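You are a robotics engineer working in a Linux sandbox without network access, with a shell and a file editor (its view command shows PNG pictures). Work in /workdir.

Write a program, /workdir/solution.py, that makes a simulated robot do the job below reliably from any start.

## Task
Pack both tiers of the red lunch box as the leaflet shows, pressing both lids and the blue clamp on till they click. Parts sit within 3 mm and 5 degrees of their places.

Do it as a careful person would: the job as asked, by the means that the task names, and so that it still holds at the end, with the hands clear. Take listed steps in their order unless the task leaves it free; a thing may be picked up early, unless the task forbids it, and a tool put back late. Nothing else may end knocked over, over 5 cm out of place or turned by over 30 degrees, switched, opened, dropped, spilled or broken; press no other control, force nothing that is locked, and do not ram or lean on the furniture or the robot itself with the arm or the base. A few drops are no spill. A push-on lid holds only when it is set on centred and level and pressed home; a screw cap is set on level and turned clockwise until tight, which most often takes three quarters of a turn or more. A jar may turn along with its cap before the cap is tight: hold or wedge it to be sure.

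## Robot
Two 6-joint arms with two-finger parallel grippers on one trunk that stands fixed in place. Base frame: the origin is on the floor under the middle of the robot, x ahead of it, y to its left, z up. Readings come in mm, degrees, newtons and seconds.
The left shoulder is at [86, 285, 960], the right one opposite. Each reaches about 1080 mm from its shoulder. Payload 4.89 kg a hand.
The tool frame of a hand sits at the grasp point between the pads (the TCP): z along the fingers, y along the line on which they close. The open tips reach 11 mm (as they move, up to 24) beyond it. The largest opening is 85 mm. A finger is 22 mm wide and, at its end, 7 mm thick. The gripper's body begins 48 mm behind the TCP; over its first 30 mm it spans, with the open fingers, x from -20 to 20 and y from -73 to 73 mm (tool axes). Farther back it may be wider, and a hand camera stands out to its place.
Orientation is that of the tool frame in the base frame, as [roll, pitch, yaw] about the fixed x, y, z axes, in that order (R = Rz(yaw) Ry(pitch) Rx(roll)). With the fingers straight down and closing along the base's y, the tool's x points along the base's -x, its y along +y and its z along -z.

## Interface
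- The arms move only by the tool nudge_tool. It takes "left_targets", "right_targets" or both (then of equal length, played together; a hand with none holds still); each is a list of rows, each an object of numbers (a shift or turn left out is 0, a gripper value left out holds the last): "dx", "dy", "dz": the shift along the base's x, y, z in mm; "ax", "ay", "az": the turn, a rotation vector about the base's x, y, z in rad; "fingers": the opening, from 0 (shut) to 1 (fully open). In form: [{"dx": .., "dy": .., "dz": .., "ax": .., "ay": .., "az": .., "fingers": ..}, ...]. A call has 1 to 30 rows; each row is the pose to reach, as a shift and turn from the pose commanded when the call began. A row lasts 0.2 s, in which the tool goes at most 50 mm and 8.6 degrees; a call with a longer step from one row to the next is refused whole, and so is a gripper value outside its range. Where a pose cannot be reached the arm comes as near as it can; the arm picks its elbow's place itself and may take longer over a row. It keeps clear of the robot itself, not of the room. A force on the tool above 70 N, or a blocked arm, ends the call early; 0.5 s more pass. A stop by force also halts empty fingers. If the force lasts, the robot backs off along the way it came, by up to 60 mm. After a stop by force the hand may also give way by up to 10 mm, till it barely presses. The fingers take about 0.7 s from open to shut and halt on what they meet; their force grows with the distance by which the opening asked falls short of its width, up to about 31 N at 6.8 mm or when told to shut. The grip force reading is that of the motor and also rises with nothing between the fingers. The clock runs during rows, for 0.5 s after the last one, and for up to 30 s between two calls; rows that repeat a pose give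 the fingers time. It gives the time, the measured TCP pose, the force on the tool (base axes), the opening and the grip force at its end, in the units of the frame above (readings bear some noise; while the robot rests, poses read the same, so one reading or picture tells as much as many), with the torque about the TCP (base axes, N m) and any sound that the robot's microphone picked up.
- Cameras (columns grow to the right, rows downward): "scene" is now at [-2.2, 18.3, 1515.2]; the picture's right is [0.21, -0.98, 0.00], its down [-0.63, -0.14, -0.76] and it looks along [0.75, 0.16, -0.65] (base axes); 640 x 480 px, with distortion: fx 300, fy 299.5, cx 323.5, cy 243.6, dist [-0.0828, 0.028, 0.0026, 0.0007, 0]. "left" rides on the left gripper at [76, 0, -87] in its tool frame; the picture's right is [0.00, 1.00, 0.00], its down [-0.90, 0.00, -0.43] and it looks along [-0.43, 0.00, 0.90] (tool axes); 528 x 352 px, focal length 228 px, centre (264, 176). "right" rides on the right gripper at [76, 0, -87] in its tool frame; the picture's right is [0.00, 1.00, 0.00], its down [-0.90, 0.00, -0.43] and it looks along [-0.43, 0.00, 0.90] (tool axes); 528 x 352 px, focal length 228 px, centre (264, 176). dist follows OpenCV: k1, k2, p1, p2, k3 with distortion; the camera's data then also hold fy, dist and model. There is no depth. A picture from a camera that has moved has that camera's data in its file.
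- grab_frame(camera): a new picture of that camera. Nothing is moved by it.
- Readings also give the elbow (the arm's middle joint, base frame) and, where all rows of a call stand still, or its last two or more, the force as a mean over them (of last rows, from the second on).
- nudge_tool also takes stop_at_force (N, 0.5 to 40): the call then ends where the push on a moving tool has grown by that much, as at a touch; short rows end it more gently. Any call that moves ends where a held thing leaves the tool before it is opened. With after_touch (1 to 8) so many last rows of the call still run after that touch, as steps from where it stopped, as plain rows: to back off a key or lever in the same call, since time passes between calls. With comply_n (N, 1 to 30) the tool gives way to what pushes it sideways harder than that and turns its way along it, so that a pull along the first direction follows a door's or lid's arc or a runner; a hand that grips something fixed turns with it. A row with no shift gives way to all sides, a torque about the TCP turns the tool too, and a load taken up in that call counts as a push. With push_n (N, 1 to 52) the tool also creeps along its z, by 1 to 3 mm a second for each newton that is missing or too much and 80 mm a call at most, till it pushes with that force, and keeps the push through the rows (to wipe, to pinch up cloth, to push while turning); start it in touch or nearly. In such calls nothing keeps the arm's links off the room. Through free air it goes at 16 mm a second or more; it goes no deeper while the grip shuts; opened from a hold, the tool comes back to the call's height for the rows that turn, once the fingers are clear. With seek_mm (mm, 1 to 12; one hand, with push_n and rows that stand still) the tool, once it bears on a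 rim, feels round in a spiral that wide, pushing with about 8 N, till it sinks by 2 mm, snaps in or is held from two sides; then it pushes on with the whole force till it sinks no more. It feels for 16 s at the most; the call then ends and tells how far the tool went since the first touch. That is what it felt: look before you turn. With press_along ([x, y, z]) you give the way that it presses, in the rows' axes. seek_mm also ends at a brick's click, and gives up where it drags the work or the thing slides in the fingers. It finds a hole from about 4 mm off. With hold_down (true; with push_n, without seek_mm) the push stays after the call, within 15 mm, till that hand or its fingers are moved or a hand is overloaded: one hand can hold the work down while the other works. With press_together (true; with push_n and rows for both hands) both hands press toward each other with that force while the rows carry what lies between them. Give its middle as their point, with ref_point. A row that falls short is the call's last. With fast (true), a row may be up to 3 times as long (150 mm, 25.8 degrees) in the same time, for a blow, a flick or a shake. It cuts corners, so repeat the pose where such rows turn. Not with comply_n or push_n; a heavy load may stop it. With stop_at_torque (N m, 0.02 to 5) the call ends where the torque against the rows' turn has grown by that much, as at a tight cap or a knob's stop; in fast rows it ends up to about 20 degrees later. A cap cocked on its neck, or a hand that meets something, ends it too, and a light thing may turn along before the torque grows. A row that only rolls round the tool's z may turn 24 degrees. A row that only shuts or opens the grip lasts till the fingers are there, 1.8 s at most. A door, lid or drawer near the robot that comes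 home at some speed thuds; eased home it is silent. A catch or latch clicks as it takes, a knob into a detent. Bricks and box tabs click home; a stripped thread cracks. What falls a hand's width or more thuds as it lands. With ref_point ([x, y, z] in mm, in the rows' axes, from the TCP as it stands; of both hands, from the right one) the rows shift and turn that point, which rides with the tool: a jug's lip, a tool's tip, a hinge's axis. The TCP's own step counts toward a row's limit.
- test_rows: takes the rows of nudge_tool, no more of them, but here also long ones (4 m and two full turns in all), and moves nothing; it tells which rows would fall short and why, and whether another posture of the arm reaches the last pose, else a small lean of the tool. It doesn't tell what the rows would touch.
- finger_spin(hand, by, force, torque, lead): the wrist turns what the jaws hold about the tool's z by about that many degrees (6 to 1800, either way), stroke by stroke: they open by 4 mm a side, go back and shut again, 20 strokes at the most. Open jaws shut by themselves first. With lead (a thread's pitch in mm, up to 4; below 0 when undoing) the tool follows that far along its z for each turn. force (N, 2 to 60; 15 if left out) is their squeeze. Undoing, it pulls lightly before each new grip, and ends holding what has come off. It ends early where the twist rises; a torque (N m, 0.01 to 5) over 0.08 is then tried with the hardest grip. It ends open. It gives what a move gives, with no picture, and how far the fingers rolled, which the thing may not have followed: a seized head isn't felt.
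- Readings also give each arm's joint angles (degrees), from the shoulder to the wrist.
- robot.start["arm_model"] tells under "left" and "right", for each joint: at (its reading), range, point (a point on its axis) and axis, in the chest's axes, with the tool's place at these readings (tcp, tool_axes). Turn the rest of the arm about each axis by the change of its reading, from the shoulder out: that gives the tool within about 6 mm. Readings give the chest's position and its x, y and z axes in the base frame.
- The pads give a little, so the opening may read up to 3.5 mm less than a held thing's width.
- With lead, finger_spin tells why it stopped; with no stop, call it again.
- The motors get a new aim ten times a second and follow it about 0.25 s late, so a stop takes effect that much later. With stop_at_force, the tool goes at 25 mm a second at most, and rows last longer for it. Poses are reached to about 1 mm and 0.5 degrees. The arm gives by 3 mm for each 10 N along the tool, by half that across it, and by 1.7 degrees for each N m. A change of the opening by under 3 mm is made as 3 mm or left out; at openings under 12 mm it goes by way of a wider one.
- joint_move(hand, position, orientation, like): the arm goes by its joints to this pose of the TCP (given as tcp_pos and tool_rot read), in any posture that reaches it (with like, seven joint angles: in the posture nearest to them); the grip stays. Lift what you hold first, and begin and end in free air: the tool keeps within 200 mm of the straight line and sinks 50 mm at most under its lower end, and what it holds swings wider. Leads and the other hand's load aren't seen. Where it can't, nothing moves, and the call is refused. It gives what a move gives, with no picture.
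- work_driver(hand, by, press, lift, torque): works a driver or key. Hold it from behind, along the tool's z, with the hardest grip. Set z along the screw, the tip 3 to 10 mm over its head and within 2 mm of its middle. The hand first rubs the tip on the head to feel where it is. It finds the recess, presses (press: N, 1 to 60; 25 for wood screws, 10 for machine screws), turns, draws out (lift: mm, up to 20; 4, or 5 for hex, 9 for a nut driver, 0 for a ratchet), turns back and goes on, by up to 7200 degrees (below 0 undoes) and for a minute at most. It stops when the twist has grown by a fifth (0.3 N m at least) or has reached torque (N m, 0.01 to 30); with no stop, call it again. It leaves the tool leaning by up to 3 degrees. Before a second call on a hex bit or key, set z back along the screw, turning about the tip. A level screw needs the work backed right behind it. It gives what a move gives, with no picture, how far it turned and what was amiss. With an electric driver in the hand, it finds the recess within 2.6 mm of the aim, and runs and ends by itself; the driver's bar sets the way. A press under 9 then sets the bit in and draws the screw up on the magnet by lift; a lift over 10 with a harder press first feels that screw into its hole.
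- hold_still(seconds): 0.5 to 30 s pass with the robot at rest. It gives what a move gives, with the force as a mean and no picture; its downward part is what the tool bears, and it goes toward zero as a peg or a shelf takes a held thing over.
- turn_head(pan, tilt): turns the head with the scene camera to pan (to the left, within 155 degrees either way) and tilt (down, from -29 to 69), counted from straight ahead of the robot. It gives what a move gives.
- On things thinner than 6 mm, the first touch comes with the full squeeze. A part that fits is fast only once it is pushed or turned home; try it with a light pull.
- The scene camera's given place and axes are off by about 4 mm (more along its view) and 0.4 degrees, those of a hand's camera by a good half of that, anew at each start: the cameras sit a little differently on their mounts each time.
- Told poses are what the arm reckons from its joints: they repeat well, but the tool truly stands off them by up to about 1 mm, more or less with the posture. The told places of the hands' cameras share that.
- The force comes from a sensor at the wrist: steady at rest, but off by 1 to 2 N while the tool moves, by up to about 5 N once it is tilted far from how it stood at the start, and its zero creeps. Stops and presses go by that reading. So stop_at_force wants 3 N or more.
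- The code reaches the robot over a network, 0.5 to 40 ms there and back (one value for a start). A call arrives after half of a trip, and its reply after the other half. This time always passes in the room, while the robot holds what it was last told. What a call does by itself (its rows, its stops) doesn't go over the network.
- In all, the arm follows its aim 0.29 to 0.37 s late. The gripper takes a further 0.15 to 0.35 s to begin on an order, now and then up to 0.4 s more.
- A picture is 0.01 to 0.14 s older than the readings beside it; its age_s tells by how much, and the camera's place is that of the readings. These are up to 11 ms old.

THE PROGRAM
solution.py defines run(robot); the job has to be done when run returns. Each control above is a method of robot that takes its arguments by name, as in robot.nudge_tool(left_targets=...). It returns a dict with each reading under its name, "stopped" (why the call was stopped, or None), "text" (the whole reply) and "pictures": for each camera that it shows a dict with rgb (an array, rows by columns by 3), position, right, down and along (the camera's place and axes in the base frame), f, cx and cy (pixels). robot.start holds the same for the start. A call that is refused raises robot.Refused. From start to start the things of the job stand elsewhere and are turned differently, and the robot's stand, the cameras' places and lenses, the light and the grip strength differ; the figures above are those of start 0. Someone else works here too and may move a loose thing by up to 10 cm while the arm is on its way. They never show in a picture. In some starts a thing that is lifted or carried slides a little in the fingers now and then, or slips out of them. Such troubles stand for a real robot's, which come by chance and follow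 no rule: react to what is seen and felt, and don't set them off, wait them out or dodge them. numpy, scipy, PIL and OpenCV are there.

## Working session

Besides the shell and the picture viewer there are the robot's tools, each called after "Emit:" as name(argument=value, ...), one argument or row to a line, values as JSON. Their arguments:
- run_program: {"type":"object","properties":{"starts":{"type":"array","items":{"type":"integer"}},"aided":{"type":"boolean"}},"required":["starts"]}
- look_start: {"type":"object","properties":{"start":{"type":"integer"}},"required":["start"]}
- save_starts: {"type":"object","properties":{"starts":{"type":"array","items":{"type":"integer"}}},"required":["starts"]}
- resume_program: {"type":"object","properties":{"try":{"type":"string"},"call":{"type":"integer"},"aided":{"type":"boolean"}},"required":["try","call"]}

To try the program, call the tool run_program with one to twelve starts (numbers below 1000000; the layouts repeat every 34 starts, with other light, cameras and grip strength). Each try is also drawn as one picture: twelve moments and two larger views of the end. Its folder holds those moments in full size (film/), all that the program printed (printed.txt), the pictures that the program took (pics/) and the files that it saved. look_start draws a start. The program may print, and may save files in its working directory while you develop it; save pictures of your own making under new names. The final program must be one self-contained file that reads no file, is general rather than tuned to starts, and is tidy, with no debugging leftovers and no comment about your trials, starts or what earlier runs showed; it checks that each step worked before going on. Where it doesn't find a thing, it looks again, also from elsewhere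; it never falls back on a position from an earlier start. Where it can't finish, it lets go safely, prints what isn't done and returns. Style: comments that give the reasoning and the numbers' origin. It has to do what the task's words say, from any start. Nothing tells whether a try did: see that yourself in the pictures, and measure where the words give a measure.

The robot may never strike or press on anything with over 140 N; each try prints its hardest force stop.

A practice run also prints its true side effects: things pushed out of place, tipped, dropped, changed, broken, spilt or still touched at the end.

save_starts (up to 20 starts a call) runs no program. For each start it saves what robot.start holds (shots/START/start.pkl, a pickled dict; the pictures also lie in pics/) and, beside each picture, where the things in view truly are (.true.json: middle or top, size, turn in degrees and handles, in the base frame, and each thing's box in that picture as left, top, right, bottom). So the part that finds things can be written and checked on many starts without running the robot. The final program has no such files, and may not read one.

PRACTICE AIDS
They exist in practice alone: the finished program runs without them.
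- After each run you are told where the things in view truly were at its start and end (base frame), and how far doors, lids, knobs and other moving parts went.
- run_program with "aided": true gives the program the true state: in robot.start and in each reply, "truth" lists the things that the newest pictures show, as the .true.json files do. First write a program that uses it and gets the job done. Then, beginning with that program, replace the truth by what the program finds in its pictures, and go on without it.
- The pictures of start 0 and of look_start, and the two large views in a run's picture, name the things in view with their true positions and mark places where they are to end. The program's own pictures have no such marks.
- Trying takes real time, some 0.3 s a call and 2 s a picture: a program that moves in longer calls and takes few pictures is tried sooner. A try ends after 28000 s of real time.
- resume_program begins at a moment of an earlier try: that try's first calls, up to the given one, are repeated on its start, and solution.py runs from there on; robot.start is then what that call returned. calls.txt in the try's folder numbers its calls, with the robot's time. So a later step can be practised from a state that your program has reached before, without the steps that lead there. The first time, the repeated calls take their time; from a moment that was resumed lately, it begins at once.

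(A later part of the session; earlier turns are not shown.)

```bash
cd /workdir; cat src/f_plan.py
```

```text
# ------------------------------------------------------------------ planning

Grip = collections.namedtuple('Grip', 'tool width ask cost')
Move = collections.namedtuple('Move', 'cost arm grip start goal')


def pinch(spot, axis, width, ask, depths, lean, cost=0.0, offsets=(0,)):
    """Grips that close along an axis on a spot of a part and come from up to `lean` off
    its top.  The tips go a depth past the spot, and the pads sit an offset beside it."""
    grips = []
    for sign, a, depth, offset in itertools.product((1, -1), range(-lean, min(lean + 1, 180), 10), depths, offsets):
        fingers = turn(axis * a) @ -(Y if axis is Z else Z)
        thumb = np.cross(sign * axis, fingers)
        place = spot + fingers * (depth - tip_reach(ask or width)) + thumb * offset
        grips.append(Grip(pose(place, np.c_[thumb, sign * axis, fingers]), width, ask,
                          cost + (depths[0] - depth) / 5 + abs(offset) / 6))
    return grips


def food_pinches(shape, gives, depths):
    """Long food is held by its ends, where the box leaves room for the fingers, or else
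    by its sides.  The fingers press it in by `gives`, along each of its axes."""
    return [grip for axis, half, give, cost in zip((X, Y, Z), shape.half, gives, (0, 4, 4))
            for grip in pinch(0 * Z, axis, 2 * half, 2 * half - give, depths, 180, cost,
                              (0, -2.5, 2.5, -5, 5) if axis is X else (0, -9, 9))]


def wall_pinches():
    return [grip for side in (-1, 1)
            for spot, axis, cost in (((0, 50.5, 13), Y, 0), ((40, 50.5, 13), Y, 2), ((-40, 50.5, 13), Y, 2),
                                     ((84.5, 0, 13), X, 4))
            for grip in pinch(side * np.array(spot) * (1, 1, side), axis, 3, 0, (10,), 30, cost)]


def divider_pinches():
    """Lying flat, it offers only the 5 mm by which its flanges stand up from the plate.
    The corners of the pads can take one of them."""
    return pinch(9 * Z, Y, 2.9, 0, (10,), 40, 0, (0, -20, 20)) + [
        grip for spot in block((-47.25, 47.25), (-3.5, 3.5), [0]) for grip in pinch(spot, X, 2.1, 0, (0,), 90, 12, (-11, 11))]


@functools.cache
def grips_for(shape):
    """Rigid parts get the full squeeze.  Soft food would be crushed by that, so the fingers
    only close by as much as makes it push back with 1 to 2 N, ten times its weight."""
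    grips = {
        BOX: wall_pinches,
        TIER: wall_pinches,
        DIVIDER: divider_pinches,
        INNER_LID: lambda: pinch(-0.5 * Z, Y, 6, 0, (5, 2, -1), 30) + pinch(-0.5 * Z, X, 60, 0, (5, 2, -1), 30, 8),
        LID: lambda: [grip for x in (-42.5, 42.5) for axis, width, cost in ((Y, 26, 0), (X, 52, 6))
                      for grip in pinch((x, 0, 5.5), axis, width, 0, (4.5, 2, -1), 30, cost)],
        CLAMP: lambda: (pinch(47.5 * Z, Y, 8, 0, (7.5, 5, 2), 60)
                        + pinch(47.5 * Z, X, 50, 0, (7, 4.5, 2), 90, 6, (0, -3, 3))),
        ROLL: lambda: food_pinches(ROLL, (2.8, 2, 2), (10, 6, 3)),
        TOAST: lambda: food_pinches(TOAST, (0.8, 0.8, 0.8), (6.5, 3.5, 1, -2)),
        OMELETTE: lambda: food_pinches(OMELETTE, (2.4, 1.7, 1.8), (8, 5, 2, -1)),
        SAUSAGE: lambda: food_pinches(SAUSAGE, (4, 4, 4), (6, 3.5)),
        SALAD: lambda: pinch(11 * Z, Y, 45, 42, (14, 8), 70),
        STEW: lambda: pinch(11 * Z, Y, 45, 42, (14, 8), 70),
        TOMATO: lambda: pinch(0 * Z, Y, 23.8, 22.5, (7.5, 4), 40, 0, (0, -2, 2, -4, 4)),
        BROCCOLI: lambda: pinch(0 * Z, X, 23.8, 19, (8, 4), 180, 0, (0, -2, 2, -4, 4)),
    }[shape]()
    own = shape.skin[:, :3].astype(np.float32)
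    return [grip for grip in grips
            if all(hand_gap(grip.tool, grip.width + play, own, 2) > 1.4 for play in (5, 16))]


def starts_for(thing):
    """The poses, each with a cost, in which the thing may be taken."""
    if thing.shape.form == 'round':
        return [(place, 0) for place in twins(thing.shape, thing.pose)]
    if thing.shape is DIVIDER and thing.tilt < 5:
        # Far out the hand has to lean; this light part tips to suit the pads as they close.
        top = pose(Z * (thing.shape.half[2] - 9))
        return [(thing.pose @ top @ pose(axes=turn(X * a)) @ inverse(top), abs(a)) for a in (0, -10, 10, -20, 20)]
    return [(thing.pose, 0)]


class End:
    """One end of a move by one arm: what it costs to hold a part in any of these poses."""

    def __init__(self, arm, space, shape, options, grips, taking):
        self.arm, self.space, self.grips, self.taking = arm, space, grips, taking
        self.places, costs = map(np.array, zip(*options))
        self.tools = self.places[:, None] @ np.array([grip.tool for grip in grips])
        bottoms = (self.places[:, 2, :3] @ shape.corners.T).min(1) + self.places[:, 2, 3]
        raised = self.tools.copy()
        raised[..., 2, 3] += space.lift(bottoms)[:, None]
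        # The tips swing down as they close; they stay 1.8 mm over what the part rests on.
        tips = np.array([hand_corners(round(grip.ask or grip.width))[:16] for grip in grips])
        lowest = np.einsum('pgk,gck->pgc', self.tools[..., 2, :3], tips).min(-1) + self.tools[..., 2, 3]
        self.least = np.where(lowest > bottoms[:, None] + 1.8,
                              costs[:, None] + np.maximum(arm.strain(self.tools), arm.strain(raised)), np.inf)

    def best(self, index, limit):
        """The lowest cost with one of the grips, if it is under the limit, and the pose for it."""
        result, grip = (np.inf, None), self.grips[index]
        # The fingers need room to come down; in opening or closing they may just brush something.
        coming, after = (grip.width + SNUG, grip.ask or grip.width)[::1 if self.taking else -1]
        for k in np.argsort(self.least[:, index]):
            if self.least[k, index] >= min(limit, result[0]):
                break
            gap = self.space.shaft(self.arm, self.tools[k, index], coming)
            room = self.space.gap(self.arm, self.tools[k, index], after, 4) if gap > 0 else -9
            cost = self.least[k, index] + 9 * np.exp(-gap / 2.5) + 2 * np.exp(-room) - 0.11 if room > -1 else np.inf
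            if cost < result[0]:
                result = (cost, self.places[k])
        return result


def best_move(arms, thing, goals, here, there):
    """The best way to take a thing to one of the goals, or None.  `here` and `there`
    are the spaces at the two ends."""
    grips, best = grips_for(thing.shape), Move(60, None, None, None, None)
    # After mishaps the costs are shuffled a little, so as not to try the same thing for ever.
    shuffle = functools.partial(np.random.default_rng(thing.mishaps).uniform, 0, 2 * max(thing.mishaps - 1, 0))
    for arm in arms:
        take = End(arm, here, thing.shape, [(place, cost + shuffle()) for place, cost in starts_for(thing)], grips, True)
        put = End(arm, there, thing.shape, [(place, cost + shuffle()) for place, cost in goals], grips, False)
        own, put_least = np.array([grip.cost + shuffle() for grip in grips]), put.least.min(0)
        bounds = own + take.least.min(0) + put_least
        for index in np.argsort(bounds):
            if bounds[index] >= best.cost - 0.1:
                break
            taking, start = take.best(index, best.cost - own[index] - put_least[index])
            putting, goal = put.best(index, best.cost - own[index] - taking)
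            if own[index] + taking + putting < best.cost:
                best = Move(own[index] + taking + putting, arm, grips[index], start, goal)
    return best if best.arm else None


def hand_down(points):
    """Tool poses with the fingers straight down at these points."""
    tools = np.tile(pose(axes=turn(Y * 180)), points.shape[:-1] + (1, 1))
    tools[..., :3, 3] = points
    return tools


def spare_reach(arm, points):
    """By how much the arm could stretch farther, with its fingers straight down there."""
    return FULL_STRETCH - posture(arm.sign, hand_down(points))[0]


def free_spots(table, thing, arms, takers, keep_clear=()):
    """For each arm a few roomy spots near the thing that one of the takers reaches too."""
    room = table.room(table.without(thing, table.board) + list(keep_clear))
    points = MAP + Z * (TABLE + 60)
    merit = np.minimum(room, thing.shape.radius + 45) - np.linalg.norm(MAP[..., :2] - thing.middle[:2], axis=2) / 40
    merit += np.minimum(np.max([spare_reach(arm, points) for arm in takers], axis=0) - 40, 0)
    merit[room < length(thing.shape.half[:2]) + 5] = -np.inf
    spots = []
    for arm in arms:
        left = merit + np.minimum(spare_reach(arm, points) - 40, 0)
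        for _ in range(2):
            spot = MAP[np.unravel_index(np.argmax(left), left.shape)]
            if left.max() > -30 and all(length(spot - other) > 20 for other in spots):
                spots.append(spot)
            left[np.linalg.norm(MAP - spot, axis=2) < 60] = -np.inf
    return spots


def resting_goals(table, thing, spots):
    """Poses in which the thing may be set down on the spots: upright if possible, else on
    a side.  Then its top had better face the robot, as the hand will have to come from
    there, and another way than now, where it could not be righted."""
    goals, shape = [], thing.shape
    rolls = {0: 0}
    if shape.form == 'long' or (shape in (DIVIDER, CLAMP) and thing.tilt > 45):
        rolls = {0: 0, 90: 15, -90: 15, 180: 30}
    elif shape is BROCCOLI:
        rolls = {0: 0, TOPPLED: 15, 180: 30}
    for spot, yaw, roll in itertools.product(spots, range(0, 360, 30), rolls):
        axes = turn(Z * yaw) @ turn(X * roll)
        height = table.ground(spot) - (shape.corners @ axes[2]).min()
        again = 0 < abs(roll) < 180 and angle(axes[:, 2], thing.pose[:3, 2]) < 40
        goals.append((pose(spot + Z * height, axes), rolls[roll] + 12 * max(axes[0, 2] + 0.5 * bool(roll), 0) + 8 * again))
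    return goals


def nearer_box(table, arms, places):
    """The nearest free pose of the box in which the arms reach all its places, and the
    food that lies there.  A big part has to be reached by an arm that can fetch it."""
    box = table.of(BOX)[0]
    food = [thing for thing in table.things if thing.shape.form != 'flat' and not thing.packed]
    room = table.room(table.without(box, *food))
    options = np.array([pose(box.middle + shift, turn(Z * yaw) @ box.pose[:3, :3])
                        for shift in block(np.arange(-200, 41, 10), np.arange(-160, 161, 10), [0])
                        for yaw in range(-90, 91, 15)])
    spare = np.full(len(options), np.inf)
    for place in places:
        points = options[:, :3] @ place.local[:, 3] + Z * (place.level - TABLE + 2 * place.shape.half[2] + 45)
        points[:, 2] += 60 * (place.shape is CLAMP)
        fetchers = [arm for arm in arms if place.shape.form != 'flat' or place.shape is DIVIDER
                    or any(spare_reach(arm, thing.middle) > -60 for thing in table.of(place.shape))]
        spare = np.minimum(spare, np.max([spare_reach(arm, points) for arm in fetchers or arms], axis=0))
    rim = np.einsum('pij,nj->pni', options[:, :3, :3], block(np.linspace(-86, 86, 9), np.linspace(-54, 54, 7), [0]))
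    cells = np.clip(((rim + options[:, None, :3, 3] - MAP[0, 0])[..., :2] / CELL).round().astype(int), 0, np.array(room.shape) - 1)
    gaps = room[cells[..., 0], cells[..., 1]].min(1)
    local = np.einsum('pji,pnj->pni', options[:, :3, :3], np.array([thing.middle for thing in food]) - options[:, None, :3, 3])
    in_way = (np.abs(local[..., :2]) < BOX.half[:2] + np.array([thing.shape.radius + 4 for thing in food])[:, None]).all(-1)
    travel = np.linalg.norm(options[:, :3, 3] - box.middle, axis=1) + 30 * np.linalg.norm(options[:, :3, 0] - box.pose[:3, 0], axis=1)
    cost = travel + 60 * in_way.sum(1) + 4 * np.maximum(18 - gaps, 0) + np.where(spare > 15, 0, 300 - 10 * spare) + 1e4 * (gaps < 8)
    cost[np.argmin(travel)] = 0 if spare[np.argmin(travel)] > 5 else 1e3
    best = np.argmin(cost)
    return options[best], [thing for thing, near in zip(food, in_way[best] & (travel[best] > 1)) if near]


class Fitting:
    """Feels a rigid part into its place.  It weighs many guesses at how far the part is off
    (along, across, turned) by how well they explain where it has borne so far."""

    # Spots where a part can bear, mirrored to all four corners: x, y, the direction in which
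    # it is then too far off, its play that way, and how much too high it then stays.
    PLUG = ((82, 40, 1, 0, 1, 6), (74, 48, 0, 1, 1, 6))
    SPOTS = {DIVIDER: ((48, 7, 1, 0, 0.6, 42), (47, 7, 0, 1, 0.45, 32)),      # the box's rim, its ribs
             CLAMP: ((53, 14, -1, 0, 1, 92), (54, 14, 0, 1, 1, 31))}          # the lid, the box's lugs

    def __init__(self, shape):
        signs = block((-1, 1), (-1, 1), [1])[:, [0, 1, 0, 1, 2, 2]]
        spots = (np.array(self.SPOTS.get(shape, self.PLUG))[:, None] * signs).reshape(-1, 6)
        x, y, nx, ny, self.play, self.heights = spots.T
        self.spots, self.slopes = spots[:, :2], np.array([nx, ny, np.radians(x * ny - y * nx)])
        self.random = np.random.default_rng(0)
        self.guesses = self.random.standard_t(4, (6000, 3)) * (0.7, 0.7, 0.35)
        self.doubt = self.random.uniform(0.5, 1.2, (6000, 1))       # about the play

    def bearing(self, offset):
        return (self.guesses + offset) @ self.slopes > self.play * self.doubt

    def next_offset(self, offset, above, lever):
        """The best offset to try after the part, at this one, bore so high at this spot."""
        bearing = self.bearing(offset)
        height = (bearing * self.heights).max(1)
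        spots = np.where((bearing & (self.heights == height[:, None]))[..., None], self.spots, np.nan)
        apart = np.fmax(np.fmax(np.fmin.reduce(spots, 1) - lever, lever - np.fmax.reduce(spots, 1)), 0)
        likely = 0.05 + np.exp(-((apart / (0.2 * np.abs(self.spots).max(0) + 2)) ** 2).sum(1) / 2)
        weights = np.where(height > 0, likely * (0.1 + np.exp(-((height - above) / 6) ** 2)), 0.01)
        self.guesses = self.random.choice(self.guesses, len(weights), p=weights / weights.sum())
        self.guesses += self.random.normal(size=self.guesses.shape) * (0.12, 0.12, 0.06)    # the box may shift a little
        return max(-self.guesses[:200], key=lambda trial: np.mean(~self.bearing(trial).any(1)))
```

```bash
cd /workdir; cat src/g_job.py
```

```text
# ------------------------------------------------------------------- the job

class Place:
    """Where the leaflet wants one part: on which base, where along and across the box
    and turned how, and how high its bottom then is over the table."""

    def __init__(self, shape, base, x, y, yaw, level):
        self.shape, self.base, self.level = shape, base, TABLE + level
        self.local = pose((x, y, 0), turn(Z * yaw))
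        self.thing, self.done, self.tries = None, False, 0

    def pose(self, base):
        place = base.pose @ self.local
        return pose(np.r_[place[:2, 3], self.level + self.shape.half[2]], place[:3, :3])


def leaflet():
    """The leaflet's steps in their order.  x runs along the box toward the end with the
    ribs; the places were measured on the leaflet's drawings, with the box as the scale."""
    return [Place(shape, base, x, y, yaw, level) for shape, base, level, yaw, spots in (
        (DIVIDER, BOX, 4, 90, [(26, 0)]),
        (ROLL, BOX, 4, 90, [(-65, 0), (-29.8, 0), (5.4, 0)]),
        (TOAST, BOX, 4, 90, [(41.7, 0), (68.6, 0)]),
        (INNER_LID, BOX, 41, 0, [(0, 0)]),
        (TIER, INNER_LID, 55, 0, [(0, 0)]),
        (SALAD, TIER, 63.7, 0, [(-58.2, 0)]),
        (STEW, TIER, 63.7, 0, [(58.2, 0)]),
        (OMELETTE, TIER, 63.7, 0, [(0, 35.4), (0, 12.4)]),
        (SAUSAGE, TIER, 63.7, 0, [(0, -11.8), (0, -35.2)]),
        (BROCCOLI, TIER, 63.7, 0, [(-55.2, 36), (55.2, 36)]),
        (TOMATO, TIER, 63.7, 0, [(-55.2, -36), (55.2, -36)]),
        (LID, TIER, 96, 0, [(0, 0)]),
        (CLAMP, LID, 15, 90, [(0, 0)])) for x, y in spots]


CLICKING = (INNER_LID, LID, CLAMP)
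# The left camera's places (x, y), headings and slants that show its half of the table
# from three sides; the right one's are mirrored.
SURVEY = ((780, 440, 90, 25), (780, 230, 90, 25), (740, 30, 80, 25), (700, 120, 10, 30), (540, 110, 0, 30),
          (560, 450, 0, 30), (720, 430, 0, 30), (780, 560, -90, 25), (780, 300, -90, 25), (720, 80, -70, 30))


class Job:
    def __init__(self, robot):
        self.table = Table()
        self.arms = [Arm(robot, side, self.table) for side in ('left', 'right')]
        self.active = self.arms[0]
        self.places = leaflet()
        self.surveys = 0
        self.strayed = None         # a part of the box that has to be found again

    def use(self, arm):
        """Only one arm at a time is over the table."""
        for other in self.arms:
            if other is not arm:
                other.park()
        self.active = arm
        return arm

    def base_of(self, place):
        return self.table.of(place.base)[0]

    # ---- looking

    def survey(self):
        """Pictures of the whole table, each time from somewhat different places."""
        shift = np.array(((0, 0, 0), (30, 60, -25), (-20, -60, -25))[self.surveys % 3])
        self.surveys += 1
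        views = []
        for arm in self.arms:
            self.use(arm).set_fingers(OPEN)
            for x, y, course, slant in SURVEY:
                eye = (np.array([x, y, 1050]) + shift) * (1, arm.sign, 1)
                arm.travel(arm.within_reach([arm.viewpoint(eye, arm.sign * course, slant)])[0])
                views.append(arm.look())
        return views

    def take_stock(self):
        for arm in self.arms:
            arm.park()
        views = self.survey()
        for arm in self.arms:
            greys = np.vstack([view.greys()[1] for view in views if view.camera is arm.camera])
            arm.camera.balance = np.median(greys / greys.mean(1, keepdims=True), 0).astype(np.float32)
        if self.table.take_stock(views):
            views += self.survey()
            self.table.find_stock(views)
        if not self.table.of(BOX):
            raise Trouble('the lunch box is not to be seen')
        self.table.face_box(views)
        for arm in self.arms[::-1]:
            self.touch_table(arm)
            for view in views:
                if view.camera is arm.camera:
                    view.tool = shifted(view.tool, Z * arm.bias)
                    view.update()
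        self.table.calibrate(views)

    def touch_table(self, arm):
        """Ties the arm's heights to the table, by a touch on a free spot near the box."""
        room = self.table.room(self.table.without(self.table.board))
        merit = np.minimum(room, 60) - np.linalg.norm(MAP[..., :2] - self.table.of(BOX)[0].middle[:2], axis=2) / 20
        merit += np.minimum(spare_reach(arm, MAP + Z * (TABLE + 60)) - 20, 0)
        spot = MAP[np.unravel_index(np.argmax(merit), merit.shape)]
        level, space = float(self.table.ground(spot)), arm.space()
        tools = [pose(spot + Z * (level + tip_reach(16)), turn(Z * yaw) @ turn(Y * 180)) for yaw in range(-90, 91, 30)]
        tool = max(tools, key=lambda tool: space.shaft(arm, tool, 16, ROOMY) - arm.strain(tool))
        self.use(arm).set_fingers(16)
        arm.travel(shifted(tool, Z * 20))
        if not arm.go(shifted(tool, Z * -10), 2, stop_at_force=4):
            raise Trouble('the table is lower than it looks')
        arm.go(shifted(arm.aim, Z * -2.5), pressing=True)
        bias = level + tip_reach(arm.opening) - arm.tool[2, 3]
        arm.rise(25)
        if abs(bias) < 3:       # the arm's reckoning is better than that, so something lay in the way
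            arm.bias = bias
            arm.tool = arm.aim = shifted(arm.tool, Z * bias)

    def looker(self, thing):
        """The arm that reaches the thing best, with a preference for the one at work."""
        return self.use(max(self.arms, key=lambda arm: min(spare_reach(arm, thing.middle), 60) + 25 * (arm is self.active)))

    def inspect(self, thing):
        """Measures a thing from close by.  If it isn't where it was, looks ever farther afield."""
        for attempt in range(4):
            arm = self.looker(thing)
            views = arm.look_at(thing, 3 if thing.shape in (ROLL, TOAST, BROCCOLI) else 2)
            self.table.notice(views, thing)
            if self.table.locate(thing, views, 15) and support(thing, views[-1:], self.table.without(thing)) > 0.2:
                return views
            print(f'The {thing.shape.name} is not where it was; looking for it.')
            thing.packed &= thing.shape in FLOORS
            if not (attempt < 2 and self.table.locate(thing, arm.look_at(thing, 3, 130), 160)):
                views = self.survey()
                self.table.notice(views, thing)
                self.table.locate(thing, views, 1e4)
        raise Trouble(f'the {thing.shape.name} is not to be found')

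    # ---- handling

    def take(self, thing, move):
        arm, grip = self.use(move.arm), move.grip
        space = self.table.space(thing, thing.pose)
        tool = move.start @ grip.tool
        arm.set_fingers(space.widest(arm, tool, grip.width))
        arm.travel(arm.within_reach([tool @ pose(Z * -35)])[0])

        # A last look: someone may have moved it, and this arm's own camera knows best.
        views, before, others = [arm.look()], thing.pose, self.table.without(thing)
        fit([thing], views, [leeway((2, 2, 0.5), (0.5, 0.5, 2))], others, (5, 3, 2, 1.5))
        if support(thing, views, others) < 0.2:
            thing.pose = before
            raise Mishap(f'the {thing.shape.name} has gone from under the hand')
        tool = thing.pose @ inverse(before) @ tool
        arm.go(tool @ pose(Z * -25))
        if arm.go(tool, 4, stop_at_force=6):
            arm.go(tool @ pose(Z * -35))
            raise Mishap(f'the fingers met something beside the {thing.shape.name}')
        if not arm.close_on(grip):
            self.let_go(arm, space.widest(arm, tool, grip.width), 35)
            raise Mishap(f'the fingers missed the {thing.shape.name}')
        arm.load, arm.hold, arm.grip = thing, inverse(grip.tool), grip
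        thing.packed, thing.origin = False, thing.middle
        arm.rise(float(space.lift(thing.corners()[:, 2].min())))

    def let_go(self, arm, opening, lift):
        arm.load = None
        arm.set_fingers(opening)
        arm.rise(lift)

    def measure_load(self, arm):
        """Finds how the part really sits in the hand, and returns a view of the rest."""
        if not arm.feels_load():
            raise Mishap(f'the {arm.load.shape.name} has slipped out of the hand')
        thing, view = arm.load, arm.look()
        around, others = view.ignoring(thing), self.table.without(thing)
        if thing.shape.form == 'flat':
            # The pads square it up, but it may slide and swivel between them.
            prior, judge, least = leeway((3, 0.7, 1), (0.3, 6, 1), arm.tool[:3, :3]), weakest_support, 0.35
        else:
            # One view does not tell the distance of squeezed food, so it is only let sag.
            prior, judge, least = leeway((0.02, 0.02, 1), 0.1 if thing.shape is TOMATO else 2), support, 0.2
        results, before = [], thing.pose
        for sag in (0, 5, 10):
            thing.pose = shifted(before, Z * -sag)
            fit([thing], [view], [prior], others, (10, 6, 4, 3, 2, 1.5))
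            results.append((judge(thing, [view], others) - sag / 70, thing.pose))
        thing.score, thing.pose = max(results, key=lambda result: result[0])
        if thing.score < least:
            thing.pose = before
            raise Mishap(f'the {thing.shape.name} does not sit in the hand as it should')
        arm.hold = inverse(arm.tool) @ thing.pose
        return around

    @staticmethod
    def tool_for(arm, goal):
        """The tool pose that puts the load at the goal; round food may face any way."""
        if arm.load.shape.form == 'round':
            planned = goal @ arm.grip.tool
            held = planned @ arm.hold
            goal = pose(goal[:3, 3], turn_onto(held[:3, 2], goal[:3, 2]) @ held[:3, :3])
        return goal @ inverse(arm.hold)

    def put(self, arm, goal, place=None):
        """Sets the load down at the goal, which is its place or a free spot."""
        thing = arm.load
        lift = Z * self.table.space(thing, goal).lift(moved(goal, thing.shape.corners)[:, 2].min())
        views = []
        if place and thing.shape in (INNER_LID, TIER, LID):
            # It will hide its base, so that is measured from both sides first.  The hand keeps
            # its attitude, which makes the camera's errors the same for both.
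            for side in (-1, 1):
                arm.travel(arm.clear_above(shifted(self.tool_for(arm, goal), lift + 15 * Z + side * 110 * goal[:3, 1])))
                views.append(arm.look().ignoring(thing))
        arm.travel(shifted(self.tool_for(arm, goal), lift))
        views.append(self.measure_load(arm))
        if place:
            base = self.base_of(place)
            relative = inverse(base.pose) @ goal
            if not self.table.follow(base, views, thing):
                self.strayed = base
                raise Mishap(f'the {base.shape.name} is not where it was')
            goal = base.pose @ relative
        else:
            self.table.notice(views, thing)
        tool, space = self.tool_for(arm, goal), self.table.space(thing, goal)
        if place and space.shaft(arm, tool, round(arm.opening)) < -1.5:
            raise Mishap(f'the {thing.shape.name} has shifted too far in the hand')
        arm.go(arm.within_reach([shifted(tool, lift)])[0])
        if place and thing.shape.form == 'flat':
            self.seat(arm, goal)
        else:
            arm.go(shifted(tool, Z * -0.3), 3, stop_at_force=4)
            if arm.tool[2, 3] - tool[2, 3] > 4:
                arm.rise(lift[2])
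                raise Mishap(f'the {thing.shape.name} met something on its way down')
        self.let_go(arm, space.widest(arm, arm.tool, arm.grip.width), lift[2])
        if place:
            thing.packed, thing.level = True, place.level
            if thing.shape in CLICKING:
                thing.pose = place.pose(self.base_of(place))

    def seat(self, arm, goal):
        """Lowers a rigid part into its place, where it has about half a millimetre of play."""
        thing, fitting, offset = arm.load, Fitting(arm.load.shape), np.zeros(3)
        arm.clicked = False
        for _ in range(14):
            tool = goal @ pose((*offset[:2], 0), turn(Z * offset[2])) @ inverse(arm.hold)
            arm.go(pose(np.r_[tool[:2, 3], arm.tool[2, 3]], tool[:3, :3]))
            free = arm.sense()
            arm.go(shifted(tool, Z * -1), 1.5, stop_at_force=4)
            above, tried = arm.tool[2, 3] - tool[2, 3], inverse(goal) @ thing.pose
            if above < 0.6 * fitting.heights.min():
                if self.press_home(arm, tool):
                    return
                lever = np.zeros(2)
            else:
                lever = self.feel(arm, free)
            offset = fitting.next_offset(np.r_[tried[:2, 3], heading(tried[:3, 0])], above, lever)
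            arm.go(shifted(arm.tool, Z * (max(fitting.heights.min() - above, 0) + 3)))
        arm.rise(30)
        raise Mishap(f'the {thing.shape.name} does not go in')

    @staticmethod
    def press_home(arm, tool):
        """Presses the part down, till it clicks if it has a catch; returns whether it did."""
        catch = arm.load.shape in CLICKING
        while not arm.clicked and arm.force[2] < (38 if catch else 5) and arm.aim[2, 3] > tool[2, 3] - 18:
            arm.go(shifted(arm.aim, Z * -2), pressing=True)
        arm.go(shifted(arm.aim, Z * (arm.tool[2, 3] - arm.aim[2, 3])))
        return arm.clicked or not catch

    @staticmethod
    def feel(arm, free):
        """Presses lightly on whatever is in the way.  The torque tells where the part bears."""
        arm.go(shifted(arm.aim, Z * -2.5), pressing=True)
        force, torque, _ = (now - before for now, before in zip(arm.sense(), free))
        drop = arm.tool[2, 3] - arm.load.corners()[:, 2].min()
        lever = np.cross(Z, torque + drop * np.cross(Z, force)) / max(force[2], 1)
        return moved(inverse(arm.load.pose), arm.tool[:3, 3] + lever)[:2]

    # ---- deciding

    def takers(self, place):
        """The arms that reach the place."""
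        point = place.pose(self.base_of(place))[:3, 3] + Z * 70
        return [arm for arm in self.arms if spare_reach(arm, point) > 0] or self.arms

    def direct(self, thing, start, place, ignored=()):
        goal, there = place.pose(self.base_of(place)), copy.copy(thing)
        there.pose = start
        return best_move(self.arms, there, [(twin, 0) for twin in twins(thing.shape, goal)],
                         self.table.space(thing, start, ignored), self.table.space(thing, goal, ignored))

    def aside(self, thing, takers, keep_clear=(), ignored=()):
        goals = resting_goals(self.table, thing, free_spots(self.table, thing, self.arms, takers, keep_clear))
        return best_move(self.arms, thing, goals, self.table.space(thing, thing.pose, ignored),
                         Space(self.table, self.table.without(thing))) if goals else None

    def plan(self, thing, place, ignored=()):
        """The next move toward a place, and whether it gets there.  A detour by a free spot
        is worth it where it saves much leaning or squeezing."""
        direct = self.direct(thing, thing.pose, place, ignored)
        if direct and direct.cost < 11:
            return direct, True
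        detour = self.aside(thing, self.takers(place), ignored=ignored)
        if detour and angle(detour.goal[:3, 2], Z) < 5:
            then = self.direct(thing, detour.goal, place, ignored)
            if not then or (direct and direct.cost < detour.cost + then.cost + 3):
                return direct, True
        return (direct, True) if direct and (not detour or direct.cost < detour.cost) else (detour, False)

    def carry(self, thing, move, place=None):
        if not move:
            raise Mishap(f'there is no way to move the {thing.shape.name}')
        thing.mishaps += 1      # unless all goes well
        self.take(thing, move)
        self.put(move.arm, move.goal, place)
        thing.mishaps -= 1

    def make_room(self, thing, place):
        """Moves away a loose neighbour that keeps the hand from the thing or its place."""
        goal = Thing(thing.shape, place.pose(self.base_of(place)))
        loose = sorted((other for other in self.table.without(thing)[2:] if not other.packed), key=lambda other: min(
            cKDTree(other.cloud()).query([thing.middle + 30 * Z, goal.middle + 60 * Z])[0]))
        for count in range(1, min(len(loose), 4) + 1):
            if self.plan(thing, place, loose[:count])[0]:
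                blocker = loose[count - 1]
                self.inspect(blocker)
                self.carry(blocker, self.aside(blocker, self.arms, [Thing(LID, thing.pose), Thing(BOARD, goal.pose)]))
                return
        raise Mishap(f'the {thing.shape.name} cannot be gripped')

    def draw_box_near(self):
        """Makes the next move toward having the box within reach; returns whether it is."""
        box = self.table.of(BOX)[0]
        goal, in_way = nearer_box(self.table, self.arms, [place for place in self.places if not place.done])
        if np.allclose(goal, box.pose):
            return True
        thing = min(in_way, key=lambda thing: thing.tilt, default=box)
        self.inspect(thing)
        if in_way:
            self.carry(thing, self.aside(thing, self.arms, [Thing(BOX, goal @ pose(shift)) for shift in block((-12, 12), (-12, 12), [0])]))
        else:
            self.carry(box, best_move(self.arms, box, [(goal, 0)], self.table.space(box, box.pose), self.table.space(box, goal)))
            box.packed = True
            self.inspect(box)
        return False

    def recover(self):
        """Empties the hand after a mishap.  What it may still hold is set down on a free spot."""
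        arm = self.active
        thing = arm.load
        if not thing:
            return
        if not arm.feels_load():
            self.let_go(arm, arm.opening, 20)
            thing.pose = self.table.settled(thing)
            return
        goals = resting_goals(self.table, thing, free_spots(self.table, thing, [arm], [arm]))
        goal = End(arm, arm.space(), thing.shape, goals, [arm.grip], False).best(0, 1e3)[1]
        tool = self.tool_for(arm, pose(goals[0][0][:3, 3], thing.pose[:3, :3]) if goal is None else goal)
        arm.travel(shifted(tool, Z * 40))
        arm.go(tool, 3, stop_at_force=4)
        self.let_go(arm, arm.grip.width + 16, 35)

    def attempt(self, step, *arguments):
        """Runs one step of the job and returns its result; None after a mishap."""
        try:
            self.recover()
            if self.strayed:
                self.inspect(self.strayed)
                self.strayed = None
            return step(*arguments)
        except Mishap as mishap:
            print(f'Trying again: {mishap}.')

    def misplaced(self, place, allowed):
        thing, goal = place.thing, place.pose(self.base_of(place))
        offset = thing.middle - goal[:3, 3]
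        turned = {TOMATO: 0, SAUSAGE: mismatch(SAUSAGE, thing.pose, goal), BROCCOLI: thing.tilt / 8}.get(
            thing.shape, max(mismatch(thing.shape, thing.pose, goal), thing.tilt))
        return length(offset[:2]) > allowed or abs(offset[2]) > 2.5 or turned > 1.7 * allowed

    def choose(self, place):
        """Of the loose parts of its kind, the one that lies best."""
        for _ in range(3):
            loose = [thing for thing in self.table.of(place.shape) if all(thing is not other.thing for other in self.places)]
            if loose:
                return min(loose, key=lambda thing: thing.tilt + length(thing.middle - self.base_of(place).middle) / 20)
            self.table.find_stock(self.survey())
        raise Trouble(f'no {place.shape.name} is to be found')

    def work_on(self, place):
        """Looks at the place's part, and makes the next move if it isn't in place."""
        thing = place.thing = place.thing or self.choose(place)
        if place is self.places[0] and not thing.packed and place.tries < 8 and not self.draw_box_near():
            return
        views = self.inspect(thing)
        if thing.shape not in CLICKING and not self.misplaced(place, min(1.7 + 0.3 * place.tries, 2.7)):
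            place.done, thing.packed, thing.level = True, True, place.level
            self.recheck(place, views)
            return
        move, arrives = self.plan(thing, place)
        if not move:
            self.make_room(thing, place)
            return
        self.carry(thing, move, place if arrives else None)
        place.done = arrives and thing.shape in CLICKING

    def recheck(self, place, views):
        """The fingers may have nudged what was packed before."""
        for other in self.places:
            if other.done and other.base is place.base and other is not place:
                others = self.table.without(other.thing)
                if in_view(other.thing, views, others):
                    fit([other.thing], views, [leeway((3, 3, 0.3), (1, 1, 4))], others, (5, 3, 2, 1.5))
                    other.done = not self.misplaced(other, 2.7)

    def pack(self):
        self.take_stock()
        while open_places := [place for place in self.places if not place.done]:
            place = open_places[0]
            if place.tries > 16:
                raise Trouble(f'the {place.shape.name} does not get into its place')
            self.attempt(self.work_on, place)
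            place.tries += 1


def run(robot):
    job = Job(robot)
    try:
        job.pack()
        print('The lunch box is packed and closed.')
    except (Trouble, Mishap) as trouble:
        print(f'Stopping: {trouble}. Not done:', ', '.join(place.shape.name for place in job.places if not place.done))
    job.strayed = None
    for arm in (job.active, *job.arms):
        job.attempt(arm.park)
```

```bash
cd /workdir/dev; cat hooks.py build.py ed.py lg.py ev.py e23.py exp10.py; ls; nproc; ls ../runs | tail -30
```

```text
# ======================= development hooks (not part of the final program)
import pickle, time, traceback
np.set_printoptions(suppress=True, precision=1, linewidth=200)
_NAME = {'lunch box': BOX, 'box divider': DIVIDER, 'side dish tier': TIER, 'rice roll': ROLL, 'sesame toast finger': TOAST, 'salad cup': SALAD, 'stew cup': STEW, 'omelette slice': OMELETTE, 'small sausage': SAUSAGE, 'cherry tomato': TOMATO, 'broccoli floret': BROCCOLI}
_S = dict(truth=[], calls=0, pics=0, t=0, events=[], job=None, seen={}, verbose=False, last=None)


class _Robot:
    def __init__(self, robot):
        self._r = robot; self.start = robot.start; self.Refused = robot.Refused

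    def __getattr__(self, name):
        f = getattr(self._r, name)

        def call(**kw):
            rep = f(**kw); _S['calls'] += 1; _S['last'] = rep
            if name == 'grab_frame':
                _S['pics'] += 1; _S['truth'] = rep.get('truth') or []
            _S['t'] = rep.get('time_s', _S['t'])
            if rep.get('heard') or (rep.get('stopped') and 'as much as was asked' not in rep['stopped']):
                log('   !', rep.get('heard'), (rep.get('stopped') or '')[:200])
            return rep
        return call


def log(*a):
    with open('log.txt', 'a') as f:
        _print(f"[{_S['calls']}]", *a, file=f)


import builtins
_print = builtins.print


def print(*a):
    log('>>', *a)


def _true(thing):
    c = [t for t in _S['truth'] if _NAME.get(t['name']) is thing.shape]
    return min(c, key=lambda t: length(thing.middle - t['centre'])) if c else None


def _err(thing):
    t = _true(thing)
    if not t:
        return '(no truth)'
    sh = thing.shape
    y = t['yaw'] + (90 if sh in (ROLL, TOAST, DIVIDER) else 0)
    dy = (heading(thing.pose[:3, 0]) - y + 90) % 180 - 90 if sh.form != 'round' else 0
    return f"err {thing.middle - t['centre']} yaw {dy:.1f} tilt {thing.tilt:.0f}/{t['tilt']}"


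def _event(kind, thing, views, **more):
    job = _S['job']
    _S['events'].append(dict(kind=kind, call=_S['calls'], subject=job.table.things.index(thing) if thing in job.table.things else None,
        things=[(t.shape.name, t.pose, t.packed) for t in job.table.things], levels=[t.level for t in job.table.things], truth=_S['truth'],
        views=[(v.number, v.side, v.tool, v.opening) for v in views], **more))


def _wrap(cls, name):
    def deco(g):
        f = getattr(cls, name)
        static = isinstance(cls.__dict__[name], staticmethod)
        h = lambda *a, **k: g(f, *a, **k)
        setattr(cls, name, staticmethod(h) if static else h)
    return deco


@_wrap(Arm, 'look')
def _(f, arm):
    v = f(arm); v.number, v.side, v.opening = _S['calls'], arm.side, arm.opening
    _S['view'] = v
    return v


@_wrap(Job, 'take_stock')
def _(f, job):
    _S['job'] = job; f(job)
    log('stock', ' '.join(f'{t.shape.name[:3]}{t.score:.2f}' for t in job.table.things), 'bias', [round(a.bias, 2) for a in job.arms], [a.camera.error for a in job.arms])


@_wrap(Table, 'locate')
def _(f, table, thing, views, radius):
    _event('locate', thing, views, radius=radius); before = thing.pose
    r = f(table, thing, views, radius)
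    s = ''
    if thing.shape in (ROLL, TOAST):
        s = np.array([seeds(Thing(thing.shape, thing.pose @ pose(axes=turn(X * a))), views, table.without(thing)) for a in (0, 90, 180, 270)])
    log(f'  locate {thing.shape.name} r{radius} {r} at {thing.middle} s{thing.score:.2f} moved {length(thing.middle - before[:3, 3]):.1f}', _err(thing), s)
    return r


@_wrap(Table, 'follow')
def _(f, table, base, views, *ignored):
    _event('follow', base, views); before = base.pose
    r = f(table, base, views, *ignored)
    log(f'  follow {base.shape.name} s{base.score:.2f} moved {base.middle - before[:3, 3]} {heading(base.pose[:3, 0]) - heading(before[:3, 0]):.2f}', _err(base))
    return r


@_wrap(Job, 'carry')
def _(f, job, thing, move, place=None):
    if move:
        a, b = move.start @ move.grip.tool, move.goal @ move.grip.tool
        log(f'MOVE {thing.shape.name} {move.arm.side} -> {"place" if place else move.goal[:3, 3]} c{move.cost:.1f} g{move.grip.cost:.1f} w{move.grip.width:.0f} lean {angle(a[:3, 2], -Z):.0f}>{angle(b[:3, 2], -Z):.0f} tilt {thing.tilt:.0f}>{angle(move.goal[:3, 2], Z):.0f}')
    return f(job, thing, move, place)


@_wrap(Job, 'measure_load')
def _(f, job, arm):
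    before, thing = arm.hold, arm.load
    try:
        return f(job, arm)
    finally:
        now = thing.pose; thing.pose = arm.tool @ before; _event('load', thing, [_S['view']]); thing.pose = now
        log(f'  in hand s{thing.score:.2f} shift {arm.hold[:3, 3] - before[:3, 3]} turn {turn_vector(arm.hold[:3, :3] @ before[:3, :3].T)} opening {arm.opening}', _err(thing))


@_wrap(Fitting, 'next_offset')
def _(f, fitting, offset, above, lever):
    r = f(fitting, offset, above, lever)
    log(f'  feel at {np.round(offset, 2)} above {above:.1f} lever {lever} F {_S["F"]:.1f} -> {r}')
    return r


@_wrap(Job, 'feel')
def _(f, arm, free):
    r = f(arm, free); _S['F'] = arm.force[2] - free[0][2]
    return r


@_wrap(Job, 'press_home')
def _(f, arm, tool):
    out = []; go = arm.go; _S['F'] = 0
    def logged(*a, **k):
        r = go(*a, **k); out.append(f'{arm.tool[2, 3] - tool[2, 3]:.1f}/{arm.force[2]:.0f}N/{length(arm.torque[:2]) / 1000:.1f}'); return r
    arm.go = logged; z = arm.tool[2, 3] - tool[2, 3]
    try:
        r = f(arm, tool)
    finally:
        del arm.go
    log(f'  press from {z:.1f}: {r}', ' '.join(out))
    return r


@_wrap(Arm, 'close_on')
def _(f, arm, grip):
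    out = []; sense = arm.sense
    def logged(*a):
        r = sense(*a); out.append(f'{arm.opening}/{r[2]:.1f}'); return r
    arm.sense = logged
    try:
        r = f(arm, grip)
    finally:
        del arm.sense
    log(f'  close w{grip.width:.1f} {r} {arm.opening}/{arm.squeeze}', ' '.join(out))
    return r


@_wrap(Arm, 'go')
def _(f, arm, target, *a, **k):
    r = f(arm, target, *a, **k)
    if r and arm.tool[2, 3] - target[2, 3] > 2 and (not arm.load or arm.load.shape.form != 'flat'):
        log(f'  stop {arm.tool[2, 3] - target[2, 3]:.1f} above; F {arm.tool[:3, :3].T @ arm.force} T {arm.tool[:3, :3].T @ arm.torque}')
    return r


@_wrap(Job, 'let_go')
def _(f, job, arm, opening, lift):
    log(f'  let go at bottom {arm.load.corners()[:, 2].min() - TABLE if arm.load else 0:.1f} F {arm.force} opening {arm.opening}>{opening:.1f}')
    f(job, arm, opening, lift)


@_wrap(Job, 'misplaced')
def _(f, job, place, allowed):
    r = f(job, place, allowed); thing = place.thing; base = job.base_of(place); goal = place.pose(base)
    t, b = _true(thing), _true(base); s = ''
    if t and b:
        a = min((b['yaw'], b['yaw'] + 180), key=lambda a: -turn(Z * a)[:, 0] @ base.pose[:3, 0])
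        s = f"TRUE {turn(Z * -a) @ (np.array(t['centre']) - b['centre']) * (1, 1, 0) - place.local[:3, 3]} tilt {t['tilt']}"
    if thing.packed and (r or not place.done):
        log(f'  check {thing.shape.name} {"OFF" if r else "ok"} {base.pose[:3, :3].T @ (thing.middle - goal[:3, 3])} turn {mismatch(thing.shape, thing.pose, goal):.1f}', s)
    return r


_run = run


def run(robot):
    t0 = time.time()
    import os; log('cwd', os.getcwd())
    try:
        _run(_Robot(robot))
    except Exception:
        print(traceback.format_exc().strip())
    job = _S['job']
    if job:
        pickle.dump(dict(events=_S['events'], inside=job.table.inside, edge=job.table.edge,
                         cameras={a.side: a.camera.__dict__ for a in job.arms}), open('events.pkl', 'wb'))
    _print(open('log.txt').read().splitlines()[-1][:200])
    log('END', _S['t'], 'pics', _S['pics'], 'real', round(time.time() - t0), 'cpu', round(time.process_time()))
import sys,glob
src=''.join(open(f).read() for f in sorted(glob.glob('/workdir/src/*.py')))
for extra in sys.argv[1:]:
    src+=open(f'/workdir/dev/{extra}.py').read()
compile(src,'solution.py','exec'); open('/workdir/solution.py','w').write(src); print(len(src.splitlines()),'lines')
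def sub(f,a,b):
    f='/workdir/src/'+f if '/' not in f else f
    s=open(f).read(); assert s.count(a)==1,(f,a,s.count(a)); open(f,'w').write(s.replace(a,b))
"""compact log: lg.py RUN [from to]"""
import sys,glob,re
for d in sorted(glob.glob(f'/workdir/runs/{sys.argv[1]}*')):
    L=open(d+'/log.txt').read().splitlines(); print('==',d.split('/')[-1]); 
    lo,hi=(int(sys.argv[2]),int(sys.argv[3])) if len(sys.argv)>3 else (0,1e9)
    if len(sys.argv)>3:
        for l in L:
            m=re.match(r'\[(\d+)\]',l)
            if not m or lo<=int(m[1])<=hi: print(re.sub(' +',' ',l)[:175])
        continue
    line=''; last=None; n=0
    def flush():
        global line,last,n
        if line:
            print(line[:330])
        line=''
    for l in L:
        l=re.sub(' +',' ',l)
        m=re.match(r'\[(\d+)\] ?(.*)',l)
        if not m: flush(); print(l[:160]); continue
        c,t=m[1],m[2]
        if t.startswith('MOVE'):
            flush(); k=re.match(r'MOVE (.*) (left|right) -> (.*) c([\d.]+) g\S+ w(\d+) lean (\S+) tilt (\S+)',t)
            line=f"{c} {k[1][:5]} {k[2][0]}{'>' if k[3]=='place' else '~'} c{float(k[4]):.0f} w{k[5]}"+(f" L{k[6]}" if k[6]!='0>0' else '')+(f" T{k[7]}" if k[7]!='0>0' else '')
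        elif t.startswith('feel'): line+='.'
        elif t.startswith('press'): line+=' P'+('+' if 'True' in t else '-')
        elif t.startswith('stop'): line+=' '+t
        elif t.startswith('close') and ('False' in t or t.count('/')>2): line+=' '+t[:70]
        elif t.startswith('check'):
            k=re.match(r'check (.*) (ok|OFF) (\[.*?\]) turn (\S+) ?(.*)',t); 
            tr=re.search(r'TRUE \[ ?(\S+) (\S+) .*tilt (\d+)',k[5])
            line+=f" {k[2]}"+(f" {k[1][:4]}{k[3]}t{k[4]}" if k[2]=='OFF' else '')+(f" ({tr[1]},{tr[2]},t{tr[3]})" if tr else '')
        elif t.startswith('>>'): line+=' >>'+t[3:].replace('Trying again: ','').replace('; the commanded pose is now the measured one','')[:75]
        elif t.startswith('! None'): line+=' !left' if 'left the tool' in t else ' !'+t[7:60]
        elif t.startswith('!') and 'snap' not in t: line+=' '+t[:20]
        elif t.startswith('END'): flush(); print(t)
    flush()
from data import *
np.set_printoptions(suppress=True, precision=2, linewidth=200)
SH={s.name:s for s in vars(sol).values() if isinstance(s,Shape)}
NAME = {'lunch box': BOX, 'box divider': DIVIDER, 'side dish tier': TIER, 'rice roll': ROLL, 'sesame toast finger': TOAST, 'salad cup': SALAD, 'stew cup': STEW, 'omelette slice': OMELETTE, 'small sausage': SAUSAGE, 'cherry tomato': TOMATO, 'broccoli floret': BROCCOLI}
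class Run:
    def __init__(s,name):
        s.dir=f'/workdir/runs/{name}'; s.name=name; s.d=pickle.load(open(s.dir+'/events.pkl','rb')); s.cams={}
        for k,v in s.d['cameras'].items():
            c=Camera.__new__(Camera); c.__dict__.update(v); s.cams[k]=c
        s.events=s.d['events']
        files=sorted((f for f in glob.glob(s.dir+'/pics/*.png') if not os.path.basename(f).startswith('000')),key=lambda f:int(os.path.basename(f).split('_')[0]))
        grabs=[int(l.split()[0]) for l in open(s.dir+'/calls.txt') if 'grab_frame' in l]
        s.files=dict(zip(grabs[::-1],files[::-1]))
    def view(s,n,side,tool,op):
        v=View(cv2.imread(s.files[n])[:,:,::-1].copy(),s.cams[side],tool,op); v.number=n; return v
    def load(s,e):
        T=Table(); T.inside=s.d['inside']; T.edge=s.d['edge']
        for n,p,k in e['things']:
            t=Thing(SH[n],p); t.packed=k; T.things.append(t)
        T.board=T.things[0]
        for t,l in zip(T.things,e.get('levels',[])): t.level=l
        return T,(T.things[e['subject']] if e['subject'] is not None else None),[s.view(*v) for v in e['views']]
    def select(s,kind,name=None):
        return [e for e in s.events if e['kind']==kind and e['subject'] is not None and name in (None,e['things'][e['subject']][0])]
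def true(e,thing):
    c=[t for t in e['truth'] if NAME.get(t['name']) is thing.shape]
    return min(c,key=lambda t:length(thing.middle-t['centre'])) if c else None
def runs(*pats):
    return [Run(os.path.basename(d)) for p in pats for d in sorted(glob.glob(f'/workdir/runs/{p}*')) if os.path.exists(d+'/events.pkl')]
from e16 import *
ims=[]
def show(run,name,call,m=1.5):
    r=Run(run); e=[e for e in r.select('locate',name) if e['call']==call][0]
    T,t,vs=r.load(e); T.locate(t,vs,15); tr=true(e,t); print(run,call,t.middle,tr['centre'],round(t.score,2),[ (o.shape.name,o.middle.round()) for o in T.without(t) if length(o.middle-t.middle)<70])
    for v in vs[:3]: ims.append(raw(v,t,210,m)); ims.append(crop(v,t,T.things,210,m))
if __name__=='__main__':
    show('026_start68','rice roll',179); show('026_start72','rice roll',196); show('026_start68','rice roll',229); show('026_start69','toast finger',305); show('026_start69','toast finger',529); show('026_start74','toast finger',336)
    sheet(ims,6)


def run(robot):
    def order(w, n=1):
        return robot.nudge_tool(right_targets=[dict(fingers=(w - 0.4) / 85)] * n)['right_width']
    out = []
    for B in (22, 37.9, 51.2):
        for d in (3, 3.8, 5, 6, 8, 10, 13, 16.7, 20, 30):
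            order(85); order(B + d, 4); a = robot.hold_still(seconds=1)['right_width']
            s = [order(B)] + [robot.hold_still(seconds=0.5)['right_width'] for _ in range(3)]
            out.append(f'{B} +{d} from {a}: {s}')
    open('out.txt', 'w').write('\n'.join(out))
all.sh
build.py
data.py
e1.py
e10.py
e11.py
e12.py
e13.py
e14.py
e15.py
e16.py
e17.py
e18.py
e19.py
e2.py
e20.py
e21.py
e22.py
e23.py
e24.py
e3.py
e4.py
e5.py
e6.py
e7.py
e8.py
e9.py
ed.py
ev.py
exp1.py
exp10.py
exp2.py
exp3.py
exp4.py
exp5.py
exp6.py
exp7.py
exp8.py
exp9.py
explib.py
fx.py
hooks.py
lg.py
m1.py
m2.py
m3.py
meas.py
p1.py
p2.py
p3.py
shapefit.py
sol.py
survey_prog.py
t1.py
t10.py
t11.py
t12.py
t13.py
t14.py
t2.py
t3.py
t4.py
t5.py
t6.py
t7.py
t8.py
t9.py
2
019_start40
020_start34
020_start36
020_start39
020_start40
021_start34
021_start39
021_start40
022_start36
022_start39
022_start41
023_start39
024_start36
024_start39
024_start41
024_start43
025_start35
025_start38
025_start42
025_start45
026_start68
026_start69
026_start72
026_start73
026_start74
026_start75
026_start76
026_start84
027_start69
028_start69
```

```bash
cd /workdir/dev; python lg.py 026_start69 255 310; sed -n 260,275p ../runs/026_start69/calls.txt | cut -c1-260; cat exp9.py; cat ../runs/027_start69/out.txt; cat ../runs/028_start69/out.txt | head -12
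```

```text
== 026_start69
[258] locate toast finger r15 True at [ 640. -353.8 739.7] s0.66 moved 2.0 err [-0. 0.2 -0.3] yaw -0.2 tilt 0/0 [2.1 0.9 1.3 0.5]
[258] MOVE toast finger right -> [692. -56. 751.7] c4.0 g4.0 w23 lean 0>0 tilt 0>0
[265] ! None stopped in row 8 (right hand): the held thing left the tool; the commanded pose is now the measured one
[295] close w22.8 False 25.3/0.0 21.1/0.0 21.1/0.1 21.1/0.1 21.1/0.1 20.3/0.1
[295] let go at bottom 0.0 F [0.9 0.6 0.9] opening 25.3>38.8
[297] >> Trying again: the fingers missed the toast finger.
[305] locate toast finger r15 True at [ 640.6 -355.4 739.7] s0.50 moved 1.7 err [ 0.6 -1.4 -0.3] yaw 0.7 tilt 0/0 [1.4 0.5 1.3 0.7]
[305] MOVE toast finger right -> [692. -56. 751.7] c4.0 g4.0 w23 lean 0>0 tilt 0>0
260 536.0 s nudge_tool
261 537.9 s nudge_tool
262 537.9 s grab_frame
263 539.1 s nudge_tool
264 541.4 s nudge_tool
265 543.5 s nudge_tool
266 546.4 s nudge_tool
267 547.5 s hold_still
268 548.5 s hold_still
269 549.5 s hold_still
270 550.5 s hold_still
271 552.2 s nudge_tool
272 555.1 s nudge_tool
273 556.1 s hold_still
274 557.1 s hold_still
275 558.2 s hold_still


def run(robot):
    job = Job(_Robot(robot)); job.take_stock()
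    for b in job.table.of(BROCCOLI):
        try:
            job.inspect(b)
            arm = job.active
            views = arm.look_at(b, 6)
            _event('locate', b, views, radius=0)
            _print('broccoli', b.middle, b.score)
        except (Mishap, Trouble) as e:
            _print(e)
    for arm in (job.active, *job.arms):
        job.attempt(arm.park)
    pickle.dump(dict(events=_S['events'], inside=job.table.inside, edge=job.table.edge,
                     cameras={a.side: a.camera.__dict__ for a in job.arms}), open('events.pkl', 'wb'))
22 +3 from 24.3: [21.6, 21.6, 21.6, 21.6]
22 +3.8 from 25.6: [21.6, 21.6, 21.6, 21.6]
22 +5 from 26.9: [21.6, 21.6, 21.6, 21.6]
22 +6 from 28.0: [22.1, 22.1, 22.1, 22.1]
22 +8 from 29.1: [21.1, 21.1, 21.1, 21.1]
22 +10 from 32.0: [22.1, 22.1, 22.1, 22.1]
22 +13 from 34.7: [22.1, 22.1, 22.1, 22.1]
22 +16.7 from 38.1: [22.1, 22.1, 22.1, 22.1]
22 +20 from 41.9: [21.1, 21.1, 21.1, 21.1]
22 +30 from 52.0: [22.1, 22.1, 22.1, 22.1]
37.9 +3 from 40.8: [38.1, 38.1, 38.1, 38.1]
37.9 +3.8 from 41.6: [37.6, 37.6, 37.6, 37.6]cat: ../runs/027_start69/out.txt: No such file or directory
```

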